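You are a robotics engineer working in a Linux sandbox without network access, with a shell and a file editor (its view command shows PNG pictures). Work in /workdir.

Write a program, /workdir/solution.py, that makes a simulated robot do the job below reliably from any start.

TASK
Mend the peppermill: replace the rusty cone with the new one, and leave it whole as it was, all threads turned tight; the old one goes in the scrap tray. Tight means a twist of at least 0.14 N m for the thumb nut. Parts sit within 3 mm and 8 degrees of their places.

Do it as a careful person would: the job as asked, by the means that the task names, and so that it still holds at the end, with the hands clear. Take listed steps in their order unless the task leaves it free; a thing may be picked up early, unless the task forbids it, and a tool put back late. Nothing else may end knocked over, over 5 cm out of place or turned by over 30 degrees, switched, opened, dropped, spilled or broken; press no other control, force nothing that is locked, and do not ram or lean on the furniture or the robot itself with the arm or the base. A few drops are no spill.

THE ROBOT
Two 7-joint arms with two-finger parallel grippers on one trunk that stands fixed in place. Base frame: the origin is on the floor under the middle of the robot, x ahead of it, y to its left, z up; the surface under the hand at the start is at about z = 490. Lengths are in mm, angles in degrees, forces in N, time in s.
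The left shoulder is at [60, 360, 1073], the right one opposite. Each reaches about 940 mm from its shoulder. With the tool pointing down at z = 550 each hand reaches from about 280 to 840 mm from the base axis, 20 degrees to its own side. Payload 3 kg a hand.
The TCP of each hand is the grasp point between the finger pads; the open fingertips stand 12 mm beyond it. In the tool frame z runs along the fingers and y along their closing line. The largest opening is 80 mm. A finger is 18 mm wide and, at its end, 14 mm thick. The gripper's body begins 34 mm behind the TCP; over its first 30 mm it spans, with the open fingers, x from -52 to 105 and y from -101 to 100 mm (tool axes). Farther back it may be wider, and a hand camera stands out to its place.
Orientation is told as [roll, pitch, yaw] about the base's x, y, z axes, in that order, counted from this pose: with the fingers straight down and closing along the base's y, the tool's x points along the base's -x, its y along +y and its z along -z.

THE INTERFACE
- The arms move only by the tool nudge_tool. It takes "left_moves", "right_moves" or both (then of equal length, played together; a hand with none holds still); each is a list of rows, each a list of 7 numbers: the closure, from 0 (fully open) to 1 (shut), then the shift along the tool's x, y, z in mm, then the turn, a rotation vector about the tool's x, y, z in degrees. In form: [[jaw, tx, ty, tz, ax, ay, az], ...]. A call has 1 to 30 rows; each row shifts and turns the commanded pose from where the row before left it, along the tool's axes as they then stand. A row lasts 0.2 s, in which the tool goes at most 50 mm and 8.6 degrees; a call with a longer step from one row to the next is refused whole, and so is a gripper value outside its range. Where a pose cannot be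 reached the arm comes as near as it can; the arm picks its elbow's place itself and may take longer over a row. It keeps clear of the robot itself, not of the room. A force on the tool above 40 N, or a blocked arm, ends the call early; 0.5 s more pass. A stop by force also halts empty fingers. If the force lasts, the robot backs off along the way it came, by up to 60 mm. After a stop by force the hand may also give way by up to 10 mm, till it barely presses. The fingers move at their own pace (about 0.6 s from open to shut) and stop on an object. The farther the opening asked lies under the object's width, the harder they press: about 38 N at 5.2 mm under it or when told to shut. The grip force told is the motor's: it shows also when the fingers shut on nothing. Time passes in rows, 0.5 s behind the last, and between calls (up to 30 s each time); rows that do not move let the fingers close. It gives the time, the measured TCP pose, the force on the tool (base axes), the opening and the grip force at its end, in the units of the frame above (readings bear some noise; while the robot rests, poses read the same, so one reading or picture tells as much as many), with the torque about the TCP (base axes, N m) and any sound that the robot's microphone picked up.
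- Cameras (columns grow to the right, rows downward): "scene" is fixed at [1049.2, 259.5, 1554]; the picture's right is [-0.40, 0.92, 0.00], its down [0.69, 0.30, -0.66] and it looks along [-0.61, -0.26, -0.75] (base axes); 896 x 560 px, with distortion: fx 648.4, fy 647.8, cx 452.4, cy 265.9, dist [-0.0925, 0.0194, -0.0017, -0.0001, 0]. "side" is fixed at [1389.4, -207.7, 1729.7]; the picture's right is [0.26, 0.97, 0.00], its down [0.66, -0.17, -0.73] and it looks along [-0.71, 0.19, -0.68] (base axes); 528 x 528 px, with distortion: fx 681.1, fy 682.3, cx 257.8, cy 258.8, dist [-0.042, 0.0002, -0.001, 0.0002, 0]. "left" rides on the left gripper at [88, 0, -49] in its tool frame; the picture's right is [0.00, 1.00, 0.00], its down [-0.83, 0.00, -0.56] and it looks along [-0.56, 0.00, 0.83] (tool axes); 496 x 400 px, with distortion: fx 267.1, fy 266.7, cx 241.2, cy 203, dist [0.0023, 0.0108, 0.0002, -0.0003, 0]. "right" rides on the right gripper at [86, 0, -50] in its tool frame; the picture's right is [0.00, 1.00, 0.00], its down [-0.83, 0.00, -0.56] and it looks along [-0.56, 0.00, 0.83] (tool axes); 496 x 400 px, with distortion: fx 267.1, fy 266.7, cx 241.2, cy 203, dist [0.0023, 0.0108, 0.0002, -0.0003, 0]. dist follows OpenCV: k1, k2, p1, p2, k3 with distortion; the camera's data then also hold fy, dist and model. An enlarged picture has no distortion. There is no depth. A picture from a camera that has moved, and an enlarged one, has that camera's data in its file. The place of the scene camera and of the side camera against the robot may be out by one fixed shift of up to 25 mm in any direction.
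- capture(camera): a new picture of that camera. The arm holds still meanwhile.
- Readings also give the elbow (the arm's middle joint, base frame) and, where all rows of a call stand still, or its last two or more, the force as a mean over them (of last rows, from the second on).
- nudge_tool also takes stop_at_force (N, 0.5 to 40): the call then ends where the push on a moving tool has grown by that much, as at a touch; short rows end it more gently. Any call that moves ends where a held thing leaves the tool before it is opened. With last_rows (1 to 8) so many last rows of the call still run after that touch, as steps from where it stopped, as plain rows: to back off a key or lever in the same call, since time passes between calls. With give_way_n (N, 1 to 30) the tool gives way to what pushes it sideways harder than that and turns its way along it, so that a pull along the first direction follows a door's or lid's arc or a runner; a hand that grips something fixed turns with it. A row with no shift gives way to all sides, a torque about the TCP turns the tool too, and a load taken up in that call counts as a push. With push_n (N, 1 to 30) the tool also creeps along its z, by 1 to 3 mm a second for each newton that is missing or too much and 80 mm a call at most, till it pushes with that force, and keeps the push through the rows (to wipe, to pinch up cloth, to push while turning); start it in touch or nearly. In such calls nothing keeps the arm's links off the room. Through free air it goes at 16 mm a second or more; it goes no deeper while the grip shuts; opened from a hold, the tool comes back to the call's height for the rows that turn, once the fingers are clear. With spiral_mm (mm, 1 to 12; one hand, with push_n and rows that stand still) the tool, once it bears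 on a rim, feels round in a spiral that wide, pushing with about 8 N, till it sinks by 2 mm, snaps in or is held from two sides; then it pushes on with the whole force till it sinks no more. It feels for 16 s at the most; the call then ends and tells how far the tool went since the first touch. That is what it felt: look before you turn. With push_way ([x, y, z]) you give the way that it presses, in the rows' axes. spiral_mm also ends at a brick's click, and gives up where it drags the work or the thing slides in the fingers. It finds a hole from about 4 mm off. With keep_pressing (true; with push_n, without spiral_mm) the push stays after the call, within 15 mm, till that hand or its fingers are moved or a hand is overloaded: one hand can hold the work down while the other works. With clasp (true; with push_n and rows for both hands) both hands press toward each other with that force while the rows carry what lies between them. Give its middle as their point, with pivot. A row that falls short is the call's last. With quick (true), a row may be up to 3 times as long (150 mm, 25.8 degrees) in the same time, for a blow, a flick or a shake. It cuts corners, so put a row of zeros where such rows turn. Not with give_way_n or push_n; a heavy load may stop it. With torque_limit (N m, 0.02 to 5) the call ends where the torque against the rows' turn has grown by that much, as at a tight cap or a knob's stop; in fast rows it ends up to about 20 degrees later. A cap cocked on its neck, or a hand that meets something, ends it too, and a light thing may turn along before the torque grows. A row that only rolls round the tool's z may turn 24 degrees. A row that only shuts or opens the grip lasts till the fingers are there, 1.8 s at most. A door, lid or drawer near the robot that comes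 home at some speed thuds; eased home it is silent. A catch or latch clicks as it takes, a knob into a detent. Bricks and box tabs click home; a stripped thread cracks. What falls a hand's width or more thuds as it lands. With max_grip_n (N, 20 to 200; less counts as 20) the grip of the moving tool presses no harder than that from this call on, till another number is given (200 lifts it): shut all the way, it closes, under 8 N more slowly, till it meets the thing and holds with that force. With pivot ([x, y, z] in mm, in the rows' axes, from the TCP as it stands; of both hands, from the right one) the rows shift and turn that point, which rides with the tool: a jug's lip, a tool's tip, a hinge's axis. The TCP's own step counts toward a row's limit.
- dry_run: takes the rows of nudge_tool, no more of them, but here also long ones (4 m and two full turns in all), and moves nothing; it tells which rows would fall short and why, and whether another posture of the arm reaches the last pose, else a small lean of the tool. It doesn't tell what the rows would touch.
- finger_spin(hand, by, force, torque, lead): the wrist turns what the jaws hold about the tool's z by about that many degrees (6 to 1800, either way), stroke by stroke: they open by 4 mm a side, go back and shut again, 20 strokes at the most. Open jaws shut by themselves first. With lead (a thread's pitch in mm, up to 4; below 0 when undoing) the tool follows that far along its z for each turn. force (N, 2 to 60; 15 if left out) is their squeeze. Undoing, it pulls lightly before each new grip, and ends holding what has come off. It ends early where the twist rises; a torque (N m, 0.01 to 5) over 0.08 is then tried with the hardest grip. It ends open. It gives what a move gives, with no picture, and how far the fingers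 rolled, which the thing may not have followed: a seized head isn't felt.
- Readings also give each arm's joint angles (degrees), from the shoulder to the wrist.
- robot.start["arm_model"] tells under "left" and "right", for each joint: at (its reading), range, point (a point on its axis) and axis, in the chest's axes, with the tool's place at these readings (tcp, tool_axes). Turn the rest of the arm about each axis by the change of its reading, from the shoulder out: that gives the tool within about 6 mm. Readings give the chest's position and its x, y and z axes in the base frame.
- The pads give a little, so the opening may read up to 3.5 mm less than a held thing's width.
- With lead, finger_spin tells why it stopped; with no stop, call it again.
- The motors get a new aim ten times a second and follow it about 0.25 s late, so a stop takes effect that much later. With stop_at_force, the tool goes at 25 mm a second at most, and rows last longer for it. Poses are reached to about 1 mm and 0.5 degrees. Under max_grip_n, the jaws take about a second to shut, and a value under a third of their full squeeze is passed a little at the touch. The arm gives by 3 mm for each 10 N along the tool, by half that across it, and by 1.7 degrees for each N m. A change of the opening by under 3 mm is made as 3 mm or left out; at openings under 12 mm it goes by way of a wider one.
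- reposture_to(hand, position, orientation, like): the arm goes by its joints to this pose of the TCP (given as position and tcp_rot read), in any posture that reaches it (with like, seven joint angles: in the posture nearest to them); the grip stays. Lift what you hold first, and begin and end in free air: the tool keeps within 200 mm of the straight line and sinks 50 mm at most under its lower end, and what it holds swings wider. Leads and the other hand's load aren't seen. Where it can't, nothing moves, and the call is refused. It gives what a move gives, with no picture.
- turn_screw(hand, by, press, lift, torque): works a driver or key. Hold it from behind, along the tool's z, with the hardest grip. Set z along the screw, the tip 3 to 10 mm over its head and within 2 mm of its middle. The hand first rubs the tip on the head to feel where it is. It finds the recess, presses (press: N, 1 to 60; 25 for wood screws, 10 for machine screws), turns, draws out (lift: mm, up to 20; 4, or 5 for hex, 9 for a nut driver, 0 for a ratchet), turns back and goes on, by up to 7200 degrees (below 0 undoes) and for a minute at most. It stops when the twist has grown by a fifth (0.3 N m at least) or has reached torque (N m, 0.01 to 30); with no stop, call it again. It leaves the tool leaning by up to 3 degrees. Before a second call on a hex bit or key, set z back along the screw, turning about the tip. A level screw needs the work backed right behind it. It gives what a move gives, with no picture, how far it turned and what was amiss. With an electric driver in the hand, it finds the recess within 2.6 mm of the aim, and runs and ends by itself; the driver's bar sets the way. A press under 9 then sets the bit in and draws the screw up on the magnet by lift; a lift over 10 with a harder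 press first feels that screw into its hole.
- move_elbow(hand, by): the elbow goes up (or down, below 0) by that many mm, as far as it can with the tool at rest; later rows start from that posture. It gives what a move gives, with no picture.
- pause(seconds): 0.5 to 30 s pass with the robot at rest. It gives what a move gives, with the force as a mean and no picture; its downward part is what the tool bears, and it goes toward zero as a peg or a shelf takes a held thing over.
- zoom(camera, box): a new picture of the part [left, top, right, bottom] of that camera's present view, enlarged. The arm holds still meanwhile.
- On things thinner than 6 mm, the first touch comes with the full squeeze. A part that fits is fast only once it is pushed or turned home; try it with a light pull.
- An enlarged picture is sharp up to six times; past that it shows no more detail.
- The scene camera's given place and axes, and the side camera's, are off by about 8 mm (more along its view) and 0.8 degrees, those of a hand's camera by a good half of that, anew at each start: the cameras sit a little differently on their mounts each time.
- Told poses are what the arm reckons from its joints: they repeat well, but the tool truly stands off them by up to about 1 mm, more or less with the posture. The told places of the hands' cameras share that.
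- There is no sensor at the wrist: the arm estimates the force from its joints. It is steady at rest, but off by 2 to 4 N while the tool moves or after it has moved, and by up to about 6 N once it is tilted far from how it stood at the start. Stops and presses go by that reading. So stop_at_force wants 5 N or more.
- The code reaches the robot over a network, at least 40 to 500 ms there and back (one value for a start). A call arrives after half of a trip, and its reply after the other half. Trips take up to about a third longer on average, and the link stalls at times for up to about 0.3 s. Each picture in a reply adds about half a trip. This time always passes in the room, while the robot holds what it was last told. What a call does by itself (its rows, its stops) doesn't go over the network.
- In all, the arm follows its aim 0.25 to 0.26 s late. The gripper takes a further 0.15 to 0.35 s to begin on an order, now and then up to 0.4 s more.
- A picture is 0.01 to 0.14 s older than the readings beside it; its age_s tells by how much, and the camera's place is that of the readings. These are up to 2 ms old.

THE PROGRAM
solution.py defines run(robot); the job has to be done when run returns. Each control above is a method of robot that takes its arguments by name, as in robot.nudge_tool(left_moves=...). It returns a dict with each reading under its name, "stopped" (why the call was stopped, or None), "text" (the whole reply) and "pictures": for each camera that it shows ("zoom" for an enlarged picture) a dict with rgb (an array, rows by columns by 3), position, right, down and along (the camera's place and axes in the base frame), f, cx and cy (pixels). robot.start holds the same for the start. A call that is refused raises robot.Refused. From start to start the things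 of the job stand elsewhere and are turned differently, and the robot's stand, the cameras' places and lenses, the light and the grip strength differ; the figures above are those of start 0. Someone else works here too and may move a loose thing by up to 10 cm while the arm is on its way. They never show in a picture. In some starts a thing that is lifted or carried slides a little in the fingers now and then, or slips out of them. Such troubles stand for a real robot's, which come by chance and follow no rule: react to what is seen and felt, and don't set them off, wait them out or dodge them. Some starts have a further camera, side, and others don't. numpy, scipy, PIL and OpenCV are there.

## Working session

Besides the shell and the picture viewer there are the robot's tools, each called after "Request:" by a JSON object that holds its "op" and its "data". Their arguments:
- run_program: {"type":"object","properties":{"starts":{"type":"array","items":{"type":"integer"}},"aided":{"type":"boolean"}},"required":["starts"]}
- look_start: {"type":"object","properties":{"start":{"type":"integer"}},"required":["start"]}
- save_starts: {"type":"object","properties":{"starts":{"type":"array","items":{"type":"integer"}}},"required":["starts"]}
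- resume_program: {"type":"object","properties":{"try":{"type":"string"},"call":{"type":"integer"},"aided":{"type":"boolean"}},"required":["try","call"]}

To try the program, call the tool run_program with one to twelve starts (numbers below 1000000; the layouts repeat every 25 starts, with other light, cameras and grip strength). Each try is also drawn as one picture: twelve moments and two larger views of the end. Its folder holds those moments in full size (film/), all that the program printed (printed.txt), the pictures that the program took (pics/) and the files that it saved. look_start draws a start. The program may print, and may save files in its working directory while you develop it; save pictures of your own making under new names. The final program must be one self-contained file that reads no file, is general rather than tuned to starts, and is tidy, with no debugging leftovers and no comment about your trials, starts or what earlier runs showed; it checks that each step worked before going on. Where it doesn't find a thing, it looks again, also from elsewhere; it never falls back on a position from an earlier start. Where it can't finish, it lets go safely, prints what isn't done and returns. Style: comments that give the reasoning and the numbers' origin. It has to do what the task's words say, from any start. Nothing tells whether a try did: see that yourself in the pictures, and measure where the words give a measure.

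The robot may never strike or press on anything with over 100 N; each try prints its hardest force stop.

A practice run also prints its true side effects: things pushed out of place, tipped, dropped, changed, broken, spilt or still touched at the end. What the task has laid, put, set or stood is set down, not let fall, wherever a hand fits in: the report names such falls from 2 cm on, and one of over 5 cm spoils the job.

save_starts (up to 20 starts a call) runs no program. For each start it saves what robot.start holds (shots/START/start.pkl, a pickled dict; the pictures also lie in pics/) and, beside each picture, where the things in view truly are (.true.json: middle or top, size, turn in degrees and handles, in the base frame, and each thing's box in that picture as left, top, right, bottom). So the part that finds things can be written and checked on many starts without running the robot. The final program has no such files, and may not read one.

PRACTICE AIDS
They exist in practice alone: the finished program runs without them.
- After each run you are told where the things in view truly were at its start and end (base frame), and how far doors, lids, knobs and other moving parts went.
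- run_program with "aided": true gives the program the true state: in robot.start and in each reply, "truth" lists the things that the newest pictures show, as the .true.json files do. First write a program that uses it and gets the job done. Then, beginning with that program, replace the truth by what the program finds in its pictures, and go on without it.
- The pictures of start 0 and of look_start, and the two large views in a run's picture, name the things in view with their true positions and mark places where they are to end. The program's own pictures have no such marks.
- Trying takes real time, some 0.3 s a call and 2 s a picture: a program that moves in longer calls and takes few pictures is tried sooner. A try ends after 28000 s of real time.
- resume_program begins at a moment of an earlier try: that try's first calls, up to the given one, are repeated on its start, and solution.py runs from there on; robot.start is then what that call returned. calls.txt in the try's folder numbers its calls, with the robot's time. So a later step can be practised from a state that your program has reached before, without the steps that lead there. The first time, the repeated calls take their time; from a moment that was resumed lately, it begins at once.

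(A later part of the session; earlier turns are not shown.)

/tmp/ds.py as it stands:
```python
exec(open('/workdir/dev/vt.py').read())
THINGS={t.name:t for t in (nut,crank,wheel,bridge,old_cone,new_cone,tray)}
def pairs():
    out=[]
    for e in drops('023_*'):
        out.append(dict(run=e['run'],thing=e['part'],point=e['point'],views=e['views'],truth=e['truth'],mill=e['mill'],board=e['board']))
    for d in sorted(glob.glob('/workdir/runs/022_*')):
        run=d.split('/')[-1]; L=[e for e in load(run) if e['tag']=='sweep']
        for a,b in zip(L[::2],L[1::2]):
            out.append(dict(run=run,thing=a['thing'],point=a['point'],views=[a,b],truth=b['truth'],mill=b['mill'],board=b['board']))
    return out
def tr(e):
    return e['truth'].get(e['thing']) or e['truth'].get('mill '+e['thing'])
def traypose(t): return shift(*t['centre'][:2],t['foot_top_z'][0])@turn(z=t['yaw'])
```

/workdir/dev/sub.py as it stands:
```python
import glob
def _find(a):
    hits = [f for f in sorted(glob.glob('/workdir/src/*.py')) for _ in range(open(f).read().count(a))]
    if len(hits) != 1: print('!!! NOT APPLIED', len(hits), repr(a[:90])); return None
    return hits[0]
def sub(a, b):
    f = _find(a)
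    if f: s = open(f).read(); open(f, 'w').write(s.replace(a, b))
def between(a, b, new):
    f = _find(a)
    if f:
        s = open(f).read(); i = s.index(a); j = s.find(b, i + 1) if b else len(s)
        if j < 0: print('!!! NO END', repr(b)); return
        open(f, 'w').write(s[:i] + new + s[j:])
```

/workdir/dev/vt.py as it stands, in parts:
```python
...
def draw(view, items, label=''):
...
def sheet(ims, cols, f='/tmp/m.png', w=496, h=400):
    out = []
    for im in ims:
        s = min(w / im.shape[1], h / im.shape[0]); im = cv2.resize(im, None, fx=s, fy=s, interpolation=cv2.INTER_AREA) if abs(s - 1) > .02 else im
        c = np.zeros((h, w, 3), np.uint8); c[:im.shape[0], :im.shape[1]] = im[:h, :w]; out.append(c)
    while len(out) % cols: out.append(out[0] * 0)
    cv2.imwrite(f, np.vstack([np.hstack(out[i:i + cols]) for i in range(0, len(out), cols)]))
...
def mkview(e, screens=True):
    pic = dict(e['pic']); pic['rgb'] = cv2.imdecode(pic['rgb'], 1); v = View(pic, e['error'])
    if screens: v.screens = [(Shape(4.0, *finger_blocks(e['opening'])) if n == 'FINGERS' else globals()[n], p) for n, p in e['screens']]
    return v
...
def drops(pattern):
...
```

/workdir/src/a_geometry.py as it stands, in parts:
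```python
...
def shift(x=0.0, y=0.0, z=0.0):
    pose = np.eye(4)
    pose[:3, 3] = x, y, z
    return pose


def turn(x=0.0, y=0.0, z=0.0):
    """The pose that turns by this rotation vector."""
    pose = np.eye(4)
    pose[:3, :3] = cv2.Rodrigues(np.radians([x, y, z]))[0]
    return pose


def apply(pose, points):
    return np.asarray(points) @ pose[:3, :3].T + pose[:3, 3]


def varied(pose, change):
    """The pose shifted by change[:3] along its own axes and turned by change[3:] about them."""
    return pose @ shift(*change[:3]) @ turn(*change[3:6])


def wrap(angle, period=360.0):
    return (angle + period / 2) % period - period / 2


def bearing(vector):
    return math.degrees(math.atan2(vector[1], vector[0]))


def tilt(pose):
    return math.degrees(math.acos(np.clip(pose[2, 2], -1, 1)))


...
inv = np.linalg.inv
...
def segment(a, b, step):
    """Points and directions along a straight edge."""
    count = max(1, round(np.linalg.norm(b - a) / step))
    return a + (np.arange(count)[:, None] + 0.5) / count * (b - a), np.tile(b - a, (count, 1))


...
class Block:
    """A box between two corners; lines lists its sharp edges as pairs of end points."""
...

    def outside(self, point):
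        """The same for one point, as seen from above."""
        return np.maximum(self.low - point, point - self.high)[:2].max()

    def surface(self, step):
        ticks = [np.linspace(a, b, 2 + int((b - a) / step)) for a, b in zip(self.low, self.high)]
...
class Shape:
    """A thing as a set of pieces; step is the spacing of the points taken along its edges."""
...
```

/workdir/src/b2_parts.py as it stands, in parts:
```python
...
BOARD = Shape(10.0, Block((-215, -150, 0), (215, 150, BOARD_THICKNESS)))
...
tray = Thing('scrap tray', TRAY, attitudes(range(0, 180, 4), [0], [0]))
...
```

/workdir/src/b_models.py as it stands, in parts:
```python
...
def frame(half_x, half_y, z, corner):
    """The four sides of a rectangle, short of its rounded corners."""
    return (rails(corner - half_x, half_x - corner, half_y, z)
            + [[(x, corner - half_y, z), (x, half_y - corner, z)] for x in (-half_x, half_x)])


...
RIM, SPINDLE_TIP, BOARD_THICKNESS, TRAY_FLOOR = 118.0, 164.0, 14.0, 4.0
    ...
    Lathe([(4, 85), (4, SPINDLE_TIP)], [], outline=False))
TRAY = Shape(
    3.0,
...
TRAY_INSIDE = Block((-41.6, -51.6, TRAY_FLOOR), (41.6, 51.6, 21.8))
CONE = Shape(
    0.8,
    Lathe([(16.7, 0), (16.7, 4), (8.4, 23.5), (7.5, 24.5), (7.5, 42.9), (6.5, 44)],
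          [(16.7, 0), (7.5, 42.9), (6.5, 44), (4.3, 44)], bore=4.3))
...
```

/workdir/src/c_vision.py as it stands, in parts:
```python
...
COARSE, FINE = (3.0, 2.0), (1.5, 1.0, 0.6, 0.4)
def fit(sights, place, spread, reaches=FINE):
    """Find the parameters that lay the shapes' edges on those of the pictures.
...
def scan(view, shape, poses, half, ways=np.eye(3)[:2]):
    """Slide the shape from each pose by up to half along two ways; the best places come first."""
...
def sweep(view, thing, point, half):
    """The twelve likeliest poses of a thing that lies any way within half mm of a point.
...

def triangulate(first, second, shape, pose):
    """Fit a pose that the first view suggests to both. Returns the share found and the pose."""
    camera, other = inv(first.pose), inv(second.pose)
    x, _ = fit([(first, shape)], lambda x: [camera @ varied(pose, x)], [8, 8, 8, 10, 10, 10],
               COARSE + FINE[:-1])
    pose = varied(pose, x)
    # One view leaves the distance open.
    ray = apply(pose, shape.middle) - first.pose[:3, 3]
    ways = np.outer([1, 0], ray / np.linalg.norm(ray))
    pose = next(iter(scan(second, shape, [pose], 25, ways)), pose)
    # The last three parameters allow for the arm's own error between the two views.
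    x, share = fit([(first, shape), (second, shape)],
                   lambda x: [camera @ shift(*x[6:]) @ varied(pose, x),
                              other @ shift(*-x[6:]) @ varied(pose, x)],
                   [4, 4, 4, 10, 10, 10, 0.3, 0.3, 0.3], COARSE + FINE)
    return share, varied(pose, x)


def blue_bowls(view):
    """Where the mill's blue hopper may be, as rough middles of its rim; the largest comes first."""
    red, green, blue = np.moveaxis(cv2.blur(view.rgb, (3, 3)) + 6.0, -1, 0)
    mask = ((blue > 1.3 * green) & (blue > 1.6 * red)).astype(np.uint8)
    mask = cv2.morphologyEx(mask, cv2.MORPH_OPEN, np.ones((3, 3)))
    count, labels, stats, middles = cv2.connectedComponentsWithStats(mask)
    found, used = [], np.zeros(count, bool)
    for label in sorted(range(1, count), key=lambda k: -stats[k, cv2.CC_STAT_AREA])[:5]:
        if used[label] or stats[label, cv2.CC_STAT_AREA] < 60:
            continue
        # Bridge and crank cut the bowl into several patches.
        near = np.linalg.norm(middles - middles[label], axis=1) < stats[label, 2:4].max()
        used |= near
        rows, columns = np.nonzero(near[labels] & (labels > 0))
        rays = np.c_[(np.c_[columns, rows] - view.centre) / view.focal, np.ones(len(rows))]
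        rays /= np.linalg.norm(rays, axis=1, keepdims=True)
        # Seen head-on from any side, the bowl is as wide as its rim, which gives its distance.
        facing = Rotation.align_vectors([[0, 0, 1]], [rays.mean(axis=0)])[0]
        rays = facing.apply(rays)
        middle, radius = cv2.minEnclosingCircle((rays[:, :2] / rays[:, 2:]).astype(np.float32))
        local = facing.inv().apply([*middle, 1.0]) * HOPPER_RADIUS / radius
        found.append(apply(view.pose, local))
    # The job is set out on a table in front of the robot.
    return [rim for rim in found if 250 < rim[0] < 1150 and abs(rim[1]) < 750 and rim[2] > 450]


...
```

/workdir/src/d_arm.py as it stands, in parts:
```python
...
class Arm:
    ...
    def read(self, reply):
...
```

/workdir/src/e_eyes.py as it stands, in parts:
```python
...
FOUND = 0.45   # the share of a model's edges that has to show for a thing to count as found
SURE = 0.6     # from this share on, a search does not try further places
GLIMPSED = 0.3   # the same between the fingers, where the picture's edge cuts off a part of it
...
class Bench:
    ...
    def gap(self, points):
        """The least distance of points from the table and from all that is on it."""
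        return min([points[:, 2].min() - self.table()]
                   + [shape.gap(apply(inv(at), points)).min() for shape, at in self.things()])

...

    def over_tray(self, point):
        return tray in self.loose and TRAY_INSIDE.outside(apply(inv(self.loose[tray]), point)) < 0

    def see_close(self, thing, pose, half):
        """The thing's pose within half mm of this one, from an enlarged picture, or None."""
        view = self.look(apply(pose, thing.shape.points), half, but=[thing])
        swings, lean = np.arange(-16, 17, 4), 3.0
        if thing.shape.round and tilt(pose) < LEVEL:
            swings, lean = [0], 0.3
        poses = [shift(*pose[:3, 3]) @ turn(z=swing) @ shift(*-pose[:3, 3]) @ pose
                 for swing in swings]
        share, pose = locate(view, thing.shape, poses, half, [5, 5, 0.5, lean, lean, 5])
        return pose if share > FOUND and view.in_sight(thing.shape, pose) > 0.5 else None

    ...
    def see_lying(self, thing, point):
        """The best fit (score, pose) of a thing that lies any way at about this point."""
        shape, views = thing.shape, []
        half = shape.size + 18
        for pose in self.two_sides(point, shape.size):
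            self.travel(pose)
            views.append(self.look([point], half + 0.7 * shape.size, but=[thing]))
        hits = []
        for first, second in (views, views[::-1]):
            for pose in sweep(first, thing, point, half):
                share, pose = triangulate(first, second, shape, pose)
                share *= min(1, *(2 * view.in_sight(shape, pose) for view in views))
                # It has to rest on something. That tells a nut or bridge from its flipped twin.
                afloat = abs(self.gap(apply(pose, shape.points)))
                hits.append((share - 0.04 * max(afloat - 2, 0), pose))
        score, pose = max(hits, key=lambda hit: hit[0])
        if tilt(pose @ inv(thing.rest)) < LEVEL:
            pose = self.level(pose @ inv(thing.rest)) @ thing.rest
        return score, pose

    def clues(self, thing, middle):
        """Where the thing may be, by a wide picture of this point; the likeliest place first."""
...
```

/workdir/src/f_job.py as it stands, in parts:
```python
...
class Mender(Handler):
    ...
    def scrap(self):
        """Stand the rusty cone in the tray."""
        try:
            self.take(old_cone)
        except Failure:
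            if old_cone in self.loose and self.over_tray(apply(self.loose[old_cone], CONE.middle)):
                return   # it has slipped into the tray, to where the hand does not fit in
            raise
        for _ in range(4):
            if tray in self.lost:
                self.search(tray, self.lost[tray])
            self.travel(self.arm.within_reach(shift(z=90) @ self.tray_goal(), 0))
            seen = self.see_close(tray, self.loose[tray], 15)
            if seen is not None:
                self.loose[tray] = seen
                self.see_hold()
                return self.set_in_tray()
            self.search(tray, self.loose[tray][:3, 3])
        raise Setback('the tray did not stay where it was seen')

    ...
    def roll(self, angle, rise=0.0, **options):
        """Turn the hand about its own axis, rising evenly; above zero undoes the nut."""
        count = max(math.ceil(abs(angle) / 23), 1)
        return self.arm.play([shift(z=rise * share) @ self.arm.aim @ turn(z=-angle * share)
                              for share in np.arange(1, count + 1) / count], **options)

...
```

```bash
cd /workdir; cat > /tmp/ed.py <<'E'
exec(open('/workdir/dev/sub.py').read())
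between("TRAY = Shape(", "CONE = Shape(", '''# The tray's edges are those of its rim, and the line where its wall rounds off into the foot.
TRAY = Shape(
    3.0,
    Block((-45, -55, 0), (45, 55, TRAY_FLOOR)),
    *(Block((s * 41.6, -55, 0), (s * 45.3, 55, 21.8),
            [[(s * x, -45, z), (s * x, 45, z)] for x, z in ((41.6, 21.8), (45.3, 21.8), (45.3, 7))])
      for s in (-1, 1)),
    *(Block((-45, s * 51.6, 0), (45, s * 55.2, 21.8),
            [[(-35, s * y, z), (35, s * y, z)] for y, z in ((51.6, 21.8), (55.2, 21.8), (55.2, 7))])
      for s in (-1, 1)))
''')
sub('''    def outside(self, point):
        """The same for one point, as seen from above."""
        return np.maximum(self.low - point, point - self.high)[:2].max()

''', '')
between("    def over_tray(self, point):", "    def see_close(", '''    def in_tray(self, part):
        if part not in self.loose or tray not in self.loose:
            return False
        x, y, _ = apply(inv(self.loose[tray]) @ self.loose[part], part.shape.middle)
        return abs(x) < 41.6 and abs(y) < 51.6

''')
sub("if old_cone in self.loose and self.over_tray(apply(self.loose[old_cone], CONE.middle)):", "if self.in_tray(old_cone):")
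between("def triangulate(", "def blue_bowls", '''def triangulate(first, second, thing, pose):
    """Fit a pose that the first view suggests to both. Returns the share found and the pose."""
    shape, camera, other = thing.shape, inv(first.pose), inv(second.pose)
    turns = [0.2, 0.2, 10] if thing is tray else [10, 10, 10]   # the tray always stands level
    # The sweep is good to two of its cells.
    swung = [pose @ turn(z=swing) for swing in ([0] if shape.round else [0, -2, 2])]
    pose = next(iter(scan(first, shape, swung, shape.size / 12)), pose)
    x, _ = fit([(first, shape)], lambda x: [camera @ varied(pose, x)], [8, 8, 8, *turns],
               COARSE + FINE[:-1])
    pose = varied(pose, x)
    # One view leaves the distance open.
    ray = apply(pose, shape.middle) - first.pose[:3, 3]
    ways = np.outer([1, 0], ray / np.linalg.norm(ray))
    pose = next(iter(scan(second, shape, [pose], 25, ways)), pose)
    # The last three parameters allow for the arm's own error between the two views.
    x, share = fit([(first, shape), (second, shape)],
                   lambda x: [camera @ shift(*x[6:]) @ varied(pose, x),
                              other @ shift(*-x[6:]) @ varied(pose, x)],
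                   [4, 4, 4, *turns, 0.3, 0.3, 0.3], COARSE + FINE)
    return share, varied(pose, x)


''')
sub("triangulate(first, second, shape, pose)", "triangulate(first, second, thing, pose)")
sub("SURE = 0.6     #", "SURE = 0.55    #")
sub('''@ thing.rest
        return score, pose
''', '''@ thing.rest
        # The two views give its height to 2 mm; what it rests on is known better.
        return score, shift(z=-np.clip(self.gap(apply(pose, shape.points)), -2, 2)) @ pose
''')
E
python3 /tmp/ed.py; grep -n "TRAY_INSIDE\|over_tray\|outside" src/*.py; python3 - <<'E'
import sys; exec(open('/workdir/dev/vt.py').read())
D=drops('021_*'); print(len(D), D[0].keys()); e=D[0]
for k,v in e.items(): print(k, type(v), (len(v) if hasattr(v,'__len__') else v))
E
ls /tmp/*.py
```

```text
src/c_vision.py:58:        """The same at points in the camera's frame; it is zero outside the picture."""
35 dict_keys(['part', 'truth', 'pics', 'mill', 'board', 'last', 'stack', 'loose', 'run'])
part <class 'str'> 9
truth <class 'dict'> 6
pics <class 'list'> 9
mill <class 'numpy.ndarray'> 4
board <class 'numpy.ndarray'> 4
last <class 'numpy.ndarray'> 3
stack <class 'dict'> 4
loose <class 'dict'> 2
run <class 'str'> 10
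/tmp/a.py
/tmp/ds.py
/tmp/e.py
/tmp/ed.py
/tmp/g.py
/tmp/g2.py
/tmp/g3.py
/tmp/ls.py
/tmp/t1.py
/tmp/t2.py
/tmp/t3.py
/tmp/t4.py
/tmp/t5.py
/tmp/tq.py
/tmp/v.py
```

```bash
cd /workdir; cat > /tmp/t6.py <<'E'
exec(open('/tmp/ds.py').read())
import sys
k=int(sys.argv[1])
class B(Bench):
    def __init__(s,e):
        s.mill,s.board=e['mill'],e['board']; s.stack={}; s.loose={}; s.held=None; s.V=[mkview(v) for v in e['views']]
        s.scr=[sc for sc in s.V[0].screens[1:]]
    def things(s,but=()): return s.scr+[(BOARD,s.board)]
    def two_sides(s,*a): return [0,1]
    def travel(s,i): s.i=i
    def look(s,*a,**k): return s.V[s.i]
P=pairs(); n=0
for i,e in enumerate(P):
    t=tr(e); th=THINGS[e['thing']]; d=np.linalg.norm(e['point'][:2]-t['centre'][:2])
    if d>th.shape.size+25 and i%4: continue
    n+=1
    if n%2!=k: continue
    t0=time.time(); s,p=B(e).see_lying(th,e['point'])
    print(e['run'],e['thing'],'clue off %.0f'%d,'score %.2f'%s,'err',(apply(p,th.shape.middle)-t['centre']).round(1),'tilt %.0f/%s'%(tilt(p),t['tilt']),'%.0fs'%(time.time()-t0),flush=True)
E
(timeout 570 python3 /tmp/t6.py 0 > /tmp/o1 &  timeout 570 python3 /tmp/t6.py 1 > /tmp/o2; wait); cat /tmp/o1 /tmp/o2 | sort -k2,3 -s | sed 's/  */ /g'
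```

```text
022_start1 bridge clue off 20 score 0.71 err [-0. 0.3 1. ] tilt 0/0 21s
022_start10 bridge clue off 19 score 0.63 err [ 0.3 0. -0. ] tilt 0/0 20s
022_start6 bridge clue off 19 score 0.77 err [ 0.2 -0.1 1. ] tilt 0/0 17s
022_start10 bridge clue off 18 score 0.66 err [-0.2 0.1 -0. ] tilt 0/0 20s
022_start10 crank clue off 30 score 0.67 err [-0.1 0.6 0. ] tilt 79/78 27s
022_start10 crank clue off 37 score 0.77 err [-0.6 0.5 -1. ] tilt 3/3 27s
022_start6 crank clue off 41 score 0.58 err [ 0.4 -0.2 -0.1] tilt 2/3 25s
022_start4 crank clue off 23 score 0.70 err [0.7 0.6 1.7] tilt 140/141 25s
022_start4 crank clue off 25 score 0.69 err [-0.1 -0.8 1.1] tilt 3/3 27s
022_start6 crank clue off 30 score 0.61 err [ 0.2 -0.6 -0.1] tilt 2/3 27s
022_start1 new cone clue off 134 score -0.47 err [ -35.5 -110.5 -13.1] tilt 85/0 5s
022_start10 new cone clue off 259 score 0.30 err [ -28.9 -231.7 121.1] tilt 114/104 8s
022_start4 new cone clue off 15 score 0.56 err [-0.1 -0.2 0.4] tilt 104/104 8s
022_start4 new cone clue off 263 score 0.41 err [ -79.3 -258.9 108.6] tilt 106/104 6s
022_start6 new cone clue off 158 score 0.21 err [119.4 139.9 -20.7] tilt 102/0 9s
022_start1 new cone clue off 10 score 0.57 err [0.6 0.3 0.6] tilt 0/0 10s
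022_start1 new cone clue off 159 score 0.19 err [ 36.9 -126.4 103.3] tilt 120/0 5s
022_start10 new cone clue off 27 score 0.59 err [-0.6 -0.8 -0.4] tilt 104/104 9s
022_start10 new cone clue off 319 score 0.29 err [ -77.8 -323.8 94.4] tilt 107/104 7s
022_start4 new cone clue off 194 score 0.30 err [ -14.5 -183.1 130.4] tilt 92/104 7s
022_start6 new cone clue off 13 score 0.58 err [-0.3 0.2 0.6] tilt 0/0 9s
022_start6 new cone clue off 122 score 0.31 err [-73.9 -75.1 87.2] tilt 118/0 6s
022_start10 rusty cone clue off 1 score 0.71 err [-0.1 0.1 -1.6] tilt 0/0 8s
023_start12 scrap tray clue off 74 score 0.60 err [-0.8 0.4 0.3] tilt 0/0 7s
023_start16 scrap tray clue off 34 score 0.32 err [-1.4 3.9 0.3] tilt 0/0 7s
023_start2 scrap tray clue off 77 score 0.85 err [ 0.2 0.5 -0.4] tilt 0/0 6s
023_start23 scrap tray clue off 69 score 0.47 err [-2.8 7.1 0.3] tilt 0/0 9s
023_start7 scrap tray clue off 75 score 0.66 err [ 1. 0.5 -0. ] tilt 0/0 7s
022_start1 scrap tray clue off 77 score 0.90 err [-0.1 0.8 0.5] tilt 0/0 6s
022_start1 scrap tray clue off 258 score 0.16 err [169.1 179.7 -0. ] tilt 0/0 8s
022_start10 scrap tray clue off 78 score 0.69 err [-0.1 -0.8 -0.5] tilt 0/0 7s
022_start6 scrap tray clue off 78 score 0.78 err [0.3 0.8 0.5] tilt 0/0 6s
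022_start6 scrap tray clue off 209 score 0.24 err [149.1 116. 5.8] tilt 0/0 7s
023_start0 scrap tray clue off 78 score 0.87 err [-0. 0.3 0.1] tilt 0/0 5s
023_start14 scrap tray clue off 76 score 0.69 err [-1.3 2.8 0.6] tilt 0/0 5s
023_start18 scrap tray clue off 74 score 0.55 err [-0.7 3. 0.2] tilt 0/0 6s
023_start20 scrap tray clue off 76 score 0.75 err [ 0.3 3.8 -0. ] tilt 0/0 5s
023_start3 scrap tray clue off 75 score 0.72 err [ 0.5 -0.5 -0. ] tilt 0/0 6s
023_start8 scrap tray clue off 80 score 0.78 err [-0.6 0.6 0.2] tilt 0/0 8s
022_start1 scrap tray clue off 63 score 0.76 err [-0.2 0.6 0.5] tilt 0/0 6s
022_start4 scrap tray clue off 63 score 0.77 err [ 0.2 -0.3 0.5] tilt 0/0 6s
022_start6 scrap tray clue off 62 score 0.84 err [-0.1 0.3 0.5] tilt 0/0 6s
022_start6 scrap tray clue off 64 score 0.71 err [-0.2 0.4 0.5] tilt 0/0 6s
022_start4 setting wheel clue off 2 score 0.59 err [ 0.1 -0.9 0.5] tilt 0/0 8s
022_start4 setting wheel clue off 175 score 0.22 err [182.3 14.3 162.4] tilt 78/0 8s
022_start4 setting wheel clue off 3 score 0.58 err [ 0.1 -0. 1.4] tilt 0/0 10s
022_start4 setting wheel clue off 146 score 0.28 err [136. -23. 95.8] tilt 110/0 8s
022_start1 setting wheel clue off 2 score 0.71 err [0.2 0.4 1.3] tilt 25/25 9s
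022_start1 setting wheel clue off 24 score 0.68 err [-0.1 0.2 0.7] tilt 0/0 8s
022_start4 setting wheel clue off 222 score 0.25 err [ 111.5 -234.6 8.8] tilt 78/0 7s
022_start4 setting wheel clue off 206 score 0.20 err [200.1 -25. 115.1] tilt 112/0 6s
022_start4 setting wheel clue off 74 score 0.18 err [100.6 13.6 46.3] tilt 68/0 7s
022_start1 thumb nut clue off 9 score 0.74 err [-0. 0.1 0.7] tilt 0/0 8s
022_start6 thumb nut clue off 8 score 0.76 err [-0. -0.1 0.4] tilt 0/0 7s
022_start6 thumb nut clue off 9 score 0.76 err [-0.4 0.5 0.4] tilt 0/0 6s
022_start6 thumb nut clue off 10 score 0.74 err [-0.3 0.2 0.4] tilt 0/0 8s
```

```bash
cd /workdir; cat > /tmp/t7.py <<'E'
import sys; sys.argv=['',0]
exec(open('/tmp/t6.py').read().split('P=pairs()')[0])
ims=[]
for e in pairs():
    if e['run'] in ('023_start16','023_start23'):
        b=B(e); T=traypose(tr(e)); print(ypr(e['board']),ypr(e['mill']),b.gap(apply(T,TRAY.points)))
        for a,c in (b.V,b.V[::-1]):
            for p in sweep(a,tray,e['point'],90)[:3]:
                s,p=triangulate(a,c,tray,p); print('%.2f'%s,ypr(p)-ypr(T),b.gap(apply(p,TRAY.points)))
        for v in b.V: ims.append(draw(v,[(TRAY,T)]))
sheet(ims,4)
E
python3 /tmp/t7.py
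```

```text
[696.98  83.45 770.39  90.87   0.  ] [655.75 100.73 784.39 110.84   0.  ] -0.3907746108036463
0.33 [ -2.45   4.06  11.12 183.81   0.03] 10.695325328223134
0.40 [ -4.66 -11.77 -38.71  90.18   0.05] -25.155891784481582
0.40 [ -4.59 -11.8  -38.83 -89.8    0.05] -25.26975841882654
0.33 [ -1.57   3.82   6.71 183.85   0.05] 6.267421208838414
0.46 [ -4.24 -13.34 -51.7  -89.88   0.07] -38.171213541783686
0.40 [-35.04 -12.33 -48.41  90.08   0.02] -34.821934299811346
[804.58  56.46 770.73  88.32   0.  ] [795.95  74.83 784.73  48.08   0.  ] -0.7324518491709568
0.49 [ -2.83   7.1   -1.59 180.3    0.08] -2.4269322273323723
0.35 [-10.85  -1.05   8.16  90.37   0.04] 7.379990537063804
0.24 [ -3.99   5.34  -2.7  187.77   0.01] -3.4425370503079193
0.49 [ -2.84   7.1   -1.62 180.31   0.05] -2.4223268785746086
0.33 [-34.1   -6.08 -27.82 270.27   0.1 ] -14.662716594791277
0.36 [-29.4  101.48 -21.27  90.52   0.02] -8.026905233964499
```

View /tmp/m.png

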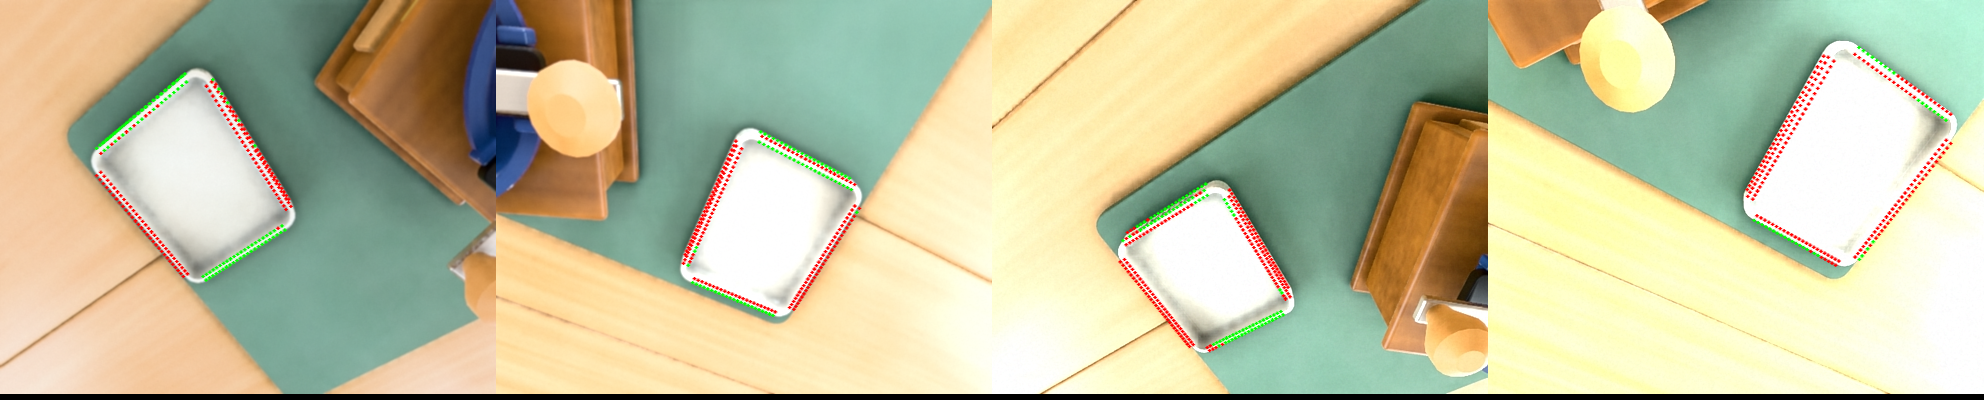

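```bash
cd /workdir; cat > /tmp/t8.py <<'E'
import sys; cfg=eval(sys.argv[1]); sys.argv=['',0]
exec(open('/tmp/t6.py').read().split('P=pairs()')[0])
def mk(inner,foot,corner):
    L=frame(45.3,55.2,21.8,10)
    if foot: L+=frame(45.3,55.2,7,10)
    if inner: L+=[[(s*41.6,-45*inner,21.8),(s*41.6,45*inner,21.8)] for s in (-1,1)]+[[(-35*inner,s*51.6,21.8),(35*inner,s*51.6,21.8)] for s in (-1,1)]
    return Shape(3.0, Block((-45,-55,0),(45,55,TRAY_FLOOR),L),
    *(Block((s*41.6,-55,0),(s*45.3,55,21.8)) for s in (-1,1)), *(Block((-45,s*51.6,0),(45,s*55.2,21.8)) for s in (-1,1)))
P=[e for e in pairs() if e['thing']=='scrap tray']; BB=[B(e) for e in P]
for c in cfg:
    tray.shape=mk(*c); good=[]; bad=[]
    for e,b in zip(P,BB):
        s,p=b.see_lying(tray,e['point']); T=traypose(tr(e)); d=np.linalg.norm(p[:3,3]-T[:3,3]); a=abs(wrap(bearing(p[:3,0])-bearing(T[:3,0]),180))
        near=np.abs(e['point'][:2]-T[:2,3]).max()<90 and e['point'][2]<850
        (good if near else bad).append('%.2f/%.0f%s'%(s,d,'!' if a>5 else ''))
    print(c,' '.join(good),'| far',' '.join(bad),flush=True)
E
(timeout 575 python3 /tmp/t8.py '[(0,1,0),(0.33,1,0)]' > /tmp/o1 &  timeout 575 python3 /tmp/t8.py '[(0.5,1,0),(0.2,1,0)]' > /tmp/o2; wait); cat /tmp/o1 /tmp/o2
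```

```text
(0, 1, 0) 0.63/7 0.71/3 0.62/5 0.42/7 0.42/4 0.99/1 0.81/3 0.77/1 0.58/13 0.68/3 0.91/1 1.00/1 0.86/1 0.68/2 0.92/1 0.92/1 0.91/1 0.46/11 | far 0.30/196! 0.64/5 0.45/105! 0.20/300! 0.32/170! 0.41/162! 0.33/215! 0.26/162! 0.37/108!
(0.33, 1, 0) 0.84/3 0.57/5 0.68/3 0.59/6 0.54/3 0.93/1 0.75/3 0.46/7 0.76/1 0.72/1 0.83/1 0.96/1 0.80/1 0.62/7 0.84/1 0.85/1 0.88/1 0.73/1 | far 0.22/111 0.65/5 0.25/93 0.17/300! 0.29/194! 0.30/160! 0.29/157! 0.26/169! 0.32/107!
(0.5, 1, 0) 0.81/3 0.63/1 0.68/3 0.58/6 0.55/3 0.89/1 0.73/3 0.45/7 0.76/1 0.69/1 0.80/1 0.95/1 0.69/4 0.60/2 0.83/1 0.75/1 0.87/1 0.73/1 | far 0.22/111 0.36/7 0.29/93 0.14/299! 0.26/171! 0.14/355! 0.27/156! 0.24/169! 0.33/106!
(0.2, 1, 0) 0.57/7 0.59/5 0.68/3 0.59/6 0.41/4 0.96/1 0.61/5 0.39/10 0.65/5 0.68/1 0.86/1 0.97/1 0.82/1 0.63/2 0.87/1 0.87/1 0.89/1 0.72/1 | far 0.25/137 0.65/5 0.40/105! 0.18/300! 0.29/170! 0.42/163! 0.32/156! 0.23/162! 0.26/105!
```

```bash
cd /workdir; cat > /tmp/t9.py <<'E'
src=open('/tmp/t8.py').read()
head,tail=src.split('def mk(')[0], 'P=[e for'+src.split('P=[e for')[1]
exec(head)
class Tub(Block):
    def __init__(s,corner):
        super().__init__((-45,-55,0),(45,55,4)); s.corner=corner
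        a=np.radians(np.arange(0,360,22.5) if corner else [])
    def edges(s,eye,step):
        pts=[]
        for k,(sx,sy) in enumerate(((1,1),(-1,1),(-1,-1),(1,-1))):
            for a in np.radians(90*k+np.linspace(0,90,4)): pts.append((sx*(45.3-s.R)+s.R*np.cos(a),sy*(55.2-s.R)+s.R*np.sin(a),0))
        pts=np.array(pts); out=[]
        for i,(a,b) in enumerate(zip(pts,np.roll(pts,-1,0))):
            if not s.corner and i%4!=3: continue
            z=[0,0,7 if np.cross(b-a,eye-a)[2]<0 else 21.8]
            out.append(segment(a+z,b+z,step))
        return out
def mk(corner,R,inner):
    t=Tub(corner); t.R=R; L=[]
    if inner: L+=[[(s*41.6,-45*inner,21.8),(s*41.6,45*inner,21.8)] for s in (-1,1)]+[[(-35*inner,s*51.6,21.8),(35*inner,s*51.6,21.8)] for s in (-1,1)]
    return Shape(3.0,t,*(Block((s*41.6,-55,0),(s*45.3,55,21.8),L if s>0 else ()) for s in (-1,1)), *(Block((-45,s*51.6,0),(45,s*55.2,21.8)) for s in (-1,1)))
exec(tail)
E
(timeout 575 python3 /tmp/t9.py '[(0,10,0),(0,10,.25)]' > /tmp/o1 &  timeout 575 python3 /tmp/t9.py '[(0,10,.5),(0,10,1)]' > /tmp/o2; wait); cat /tmp/o1 /tmp/o2
```

```text
(0, 10, 0) 0.60/7 0.68/3 0.76/3 0.79/5 0.56/4 1.00/1 0.61/8 0.99/2 0.79/5 0.71/4 0.98/1 1.00/1 0.66/5 0.85/1 0.91/1 0.66/6 0.99/1 0.82/1 | far 0.43/177 0.47/7 0.43/109! 0.30/301! 0.54/171! 0.36/157! 0.41/218! 0.44/176! 0.56/95!
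(0, 10, 0.25) 0.67/5 0.63/3 0.72/3 0.57/5 0.46/4 0.93/1 0.63/5 0.81/2 0.64/4 0.70/2 0.89/1 0.94/1 0.84/1 0.80/1 0.85/1 0.56/6 0.93/1 0.81/1 | far 0.34/183 0.90/1 0.33/107! 0.23/300! 0.38/171! 0.25/160! 0.38/157! 0.31/167! 0.35/96!
(0, 10, 0.5) 0.80/3 0.68/1 0.56/5 0.57/6 0.42/4 0.88/1 0.76/4 0.41/8 0.81/1 0.73/1 0.87/1 0.93/1 0.68/4 0.75/1 0.83/1 0.49/6 0.90/1 0.79/1 | far 0.36/182 0.26/94 0.28/106! 0.19/299! 0.26/150 0.13/252! 0.32/157! 0.25/141 0.30/82
(0, 10, 1) 0.74/3 0.64/1 0.67/5 0.57/6 0.59/3 0.83/1 0.76/4 0.44/8 0.76/1 0.69/1 0.83/1 0.89/1 0.78/1 0.73/1 0.76/1 0.81/1 0.86/1 0.76/1 | far 0.30/181 0.24/103! 0.30/92 0.16/219! 0.28/168! 0.02/160! 0.27/160! 0.25/179! 0.31/106!
```

```bash
cd /workdir; cat > /tmp/t10.py <<'E'
import sys; sys.argv=['','[]']
exec(open('/tmp/t9.py').read())
tray.shape=S=mk(0,10,0); ims=[]
for e,b in zip(P,BB):
    if e['run'] not in ('023_start18','023_start0'): continue
    T=traypose(tr(e)); a,c=b.V
    for a,c in (b.V,b.V[::-1]):
        p=sweep(a,tray,e['point'],90)[0]; print('sweep',ypr(p)-ypr(T)); ims.append(draw(a,[(S,p)]))
        p=scan(a,S,[p@turn(z=s) for s in (0,-2,2)],6)[0]; print('scan',ypr(p)-ypr(T)); ims.append(draw(a,[(S,p)]))
        s,p=triangulate(a,c,tray,p); print('tri',s,ypr(p)-ypr(T)); ims.append(draw(a,[(S,p)])); ims.append(draw(c,[(S,p)]))
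sheet(ims,4)
E
python3 /tmp/t10.py
```

```text
sweep [ -4.18   4.27  -2.69 181.    -0.  ]
scan [ -4.18   3.27  -2.69 181.    -0.  ]
tri 0.7256548071805895 [ -0.67   1.98  -8.77 180.23   0.12]
sweep [ -1.18   1.26  -2.69 177.    -0.  ]
scan [ -4.18   1.26  -2.69 179.    -0.  ]
tri 0.7281960153371614 [ -0.62   0.69  -8.9  180.22   0.05]
sweep [ -3.09   3.88  -2.59 179.    -0.  ]
scan [ -4.09   3.88  -2.59 179.    -0.  ]
tri 0.6206108485177378 [ -2.14   3.28  -3.11 179.43   0.07]
sweep [ -0.08   3.88  -2.59 179.    -0.  ]
scan [  2.92   2.88  -2.59 179.    -0.  ]
tri 0.5282153844947437 [  0.76  -0.79 -14.54 179.07   0.06]
```

View /tmp/m.png

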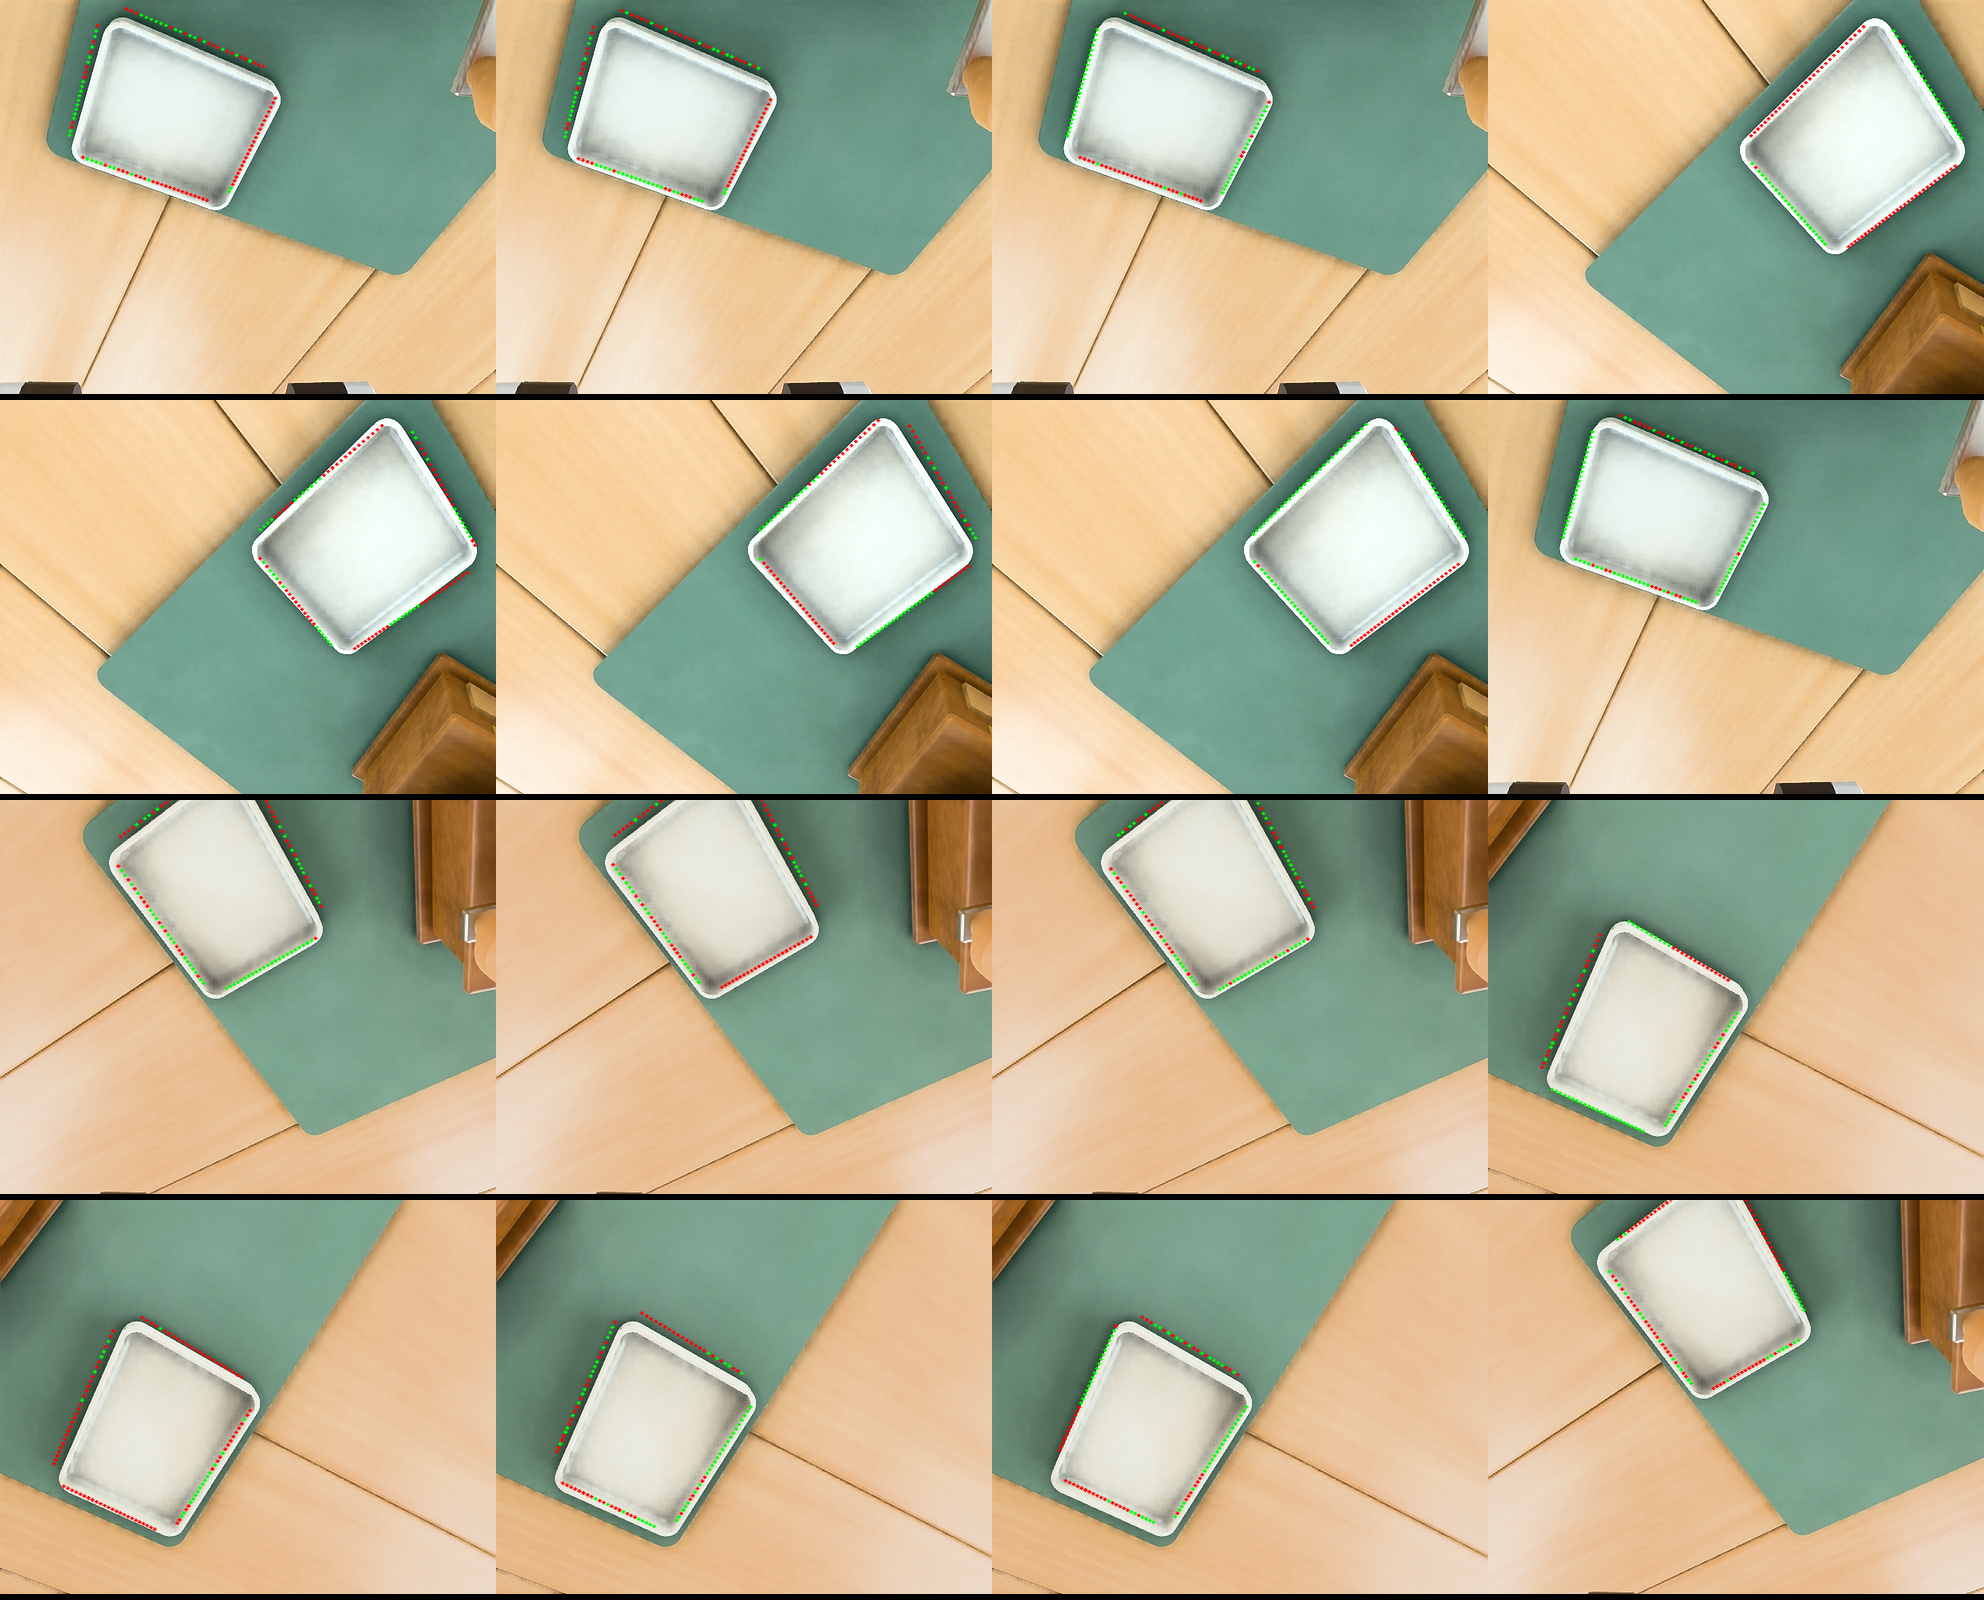

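```bash
cd /workdir; cat > /tmp/t11.py <<'E'
import sys; CFG=eval(sys.argv[1]); sys.argv=['','[]']
exec(open('/tmp/t8.py').read()); mk8=mk
exec(open('/tmp/t9.py').read().split('exec(head)')[1].split('exec(tail)')[0]); mk9=mk
for g,which,c in CFG:
    for b in BB:
        for v in b.V: v.grain=g; v.fields={}
    tray.shape=(mk8 if which==8 else mk9)(*c); good=[]; bad=[]
    for e,b in zip(P,BB):
        s,p=b.see_lying(tray,e['point']); T=traypose(tr(e)); d=np.linalg.norm(p[:3,3]-T[:3,3]); a=abs(wrap(bearing(p[:3,0])-bearing(T[:3,0]),180))
        near=np.abs(e['point'][:2]-T[:2,3]).max()<90 and e['point'][2]<850
        (good if near else bad).append('%.2f/%.0f%s'%(s,d,'!' if a>5 else ''))
    print(g,which,c,' '.join(good),'| far',' '.join(bad),flush=True)
E
(timeout 575 python3 /tmp/t11.py '[(8,9,(0,10,0)),(14,9,(0,10,0)),(14,9,(1,10,0))]' > /tmp/o1 &  timeout 575 python3 /tmp/t11.py '[(8,8,(0,1,0)),(8,8,(.33,1,0)),(14,8,(0,1,0))]' > /tmp/o2; wait); cat /tmp/o1 /tmp/o2
```

```text
8 9 (0, 10, 0) 0.99/0 0.81/1 0.98/2 0.99/1 0.92/1 0.99/1 0.99/0 0.96/2 0.89/1 0.87/1 0.95/1 0.99/1 0.88/1 0.85/1 0.90/1 0.98/1 0.98/1 0.82/1 | far 0.42/178 0.93/1 0.47/106! 0.21/308! 0.42/150 0.17/320 0.41/217! 0.39/176! 0.44/94
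14 9 (0, 10, 0) 0.97/0 0.79/1 0.95/2 0.96/1 0.91/1 0.97/1 0.96/0 0.91/2 0.87/1 0.85/1 0.90/1 0.96/1 0.86/1 0.84/1 0.87/1 0.94/1 0.94/1 0.80/1 | far 0.37/178 0.89/1 0.44/94 0.16/252! 0.38/170! 0.02/324 0.38/215! 0.31/176! 0.43/95!
14 9 (1, 10, 0) 0.97/0 0.79/1 0.94/2 0.96/1 0.91/1 0.97/1 0.96/0 0.91/2 0.87/1 0.85/1 0.90/1 0.96/1 0.86/1 0.84/1 0.86/1 0.95/1 0.94/1 0.78/1 | far 0.35/178 0.87/1 0.37/94 0.13/254! 0.35/171! 0.18/322 0.38/156! 0.24/193! 0.37/94
8 8 (0, 1, 0) 0.99/0 0.73/1 0.91/2 0.74/1 0.80/1 0.99/1 0.88/0 0.77/2 0.80/1 0.79/1 0.89/1 0.98/1 0.86/1 0.76/1 0.91/1 0.91/1 0.90/1 0.72/1 | far 0.36/179 0.37/106! 0.42/105! 0.16/312! 0.31/170! 0.18/321 0.31/188! 0.28/177! 0.42/105!
8 8 (0.33, 1, 0) 0.89/0 0.64/1 0.83/2 0.66/1 0.73/1 0.90/1 0.81/0 0.64/2 0.72/1 0.70/1 0.80/1 0.92/1 0.77/1 0.70/1 0.81/1 0.81/1 0.85/1 0.69/1 | far 0.15/266! 0.29/15! 0.33/105! 0.13/312! 0.26/171! 0.12/321 0.27/156! 0.13/172! 0.31/93!
14 8 (0, 1, 0) 0.96/0 0.71/1 0.87/2 0.72/1 0.79/1 0.96/1 0.84/0 0.72/2 0.79/1 0.77/1 0.82/1 0.95/1 0.84/1 0.75/1 0.88/1 0.87/1 0.86/1 0.69/1 | far 0.12/178! 0.73/1 0.37/105! 0.10/281! 0.27/170! 0.02/324 0.32/188! 0.24/160! 0.34/95!
```

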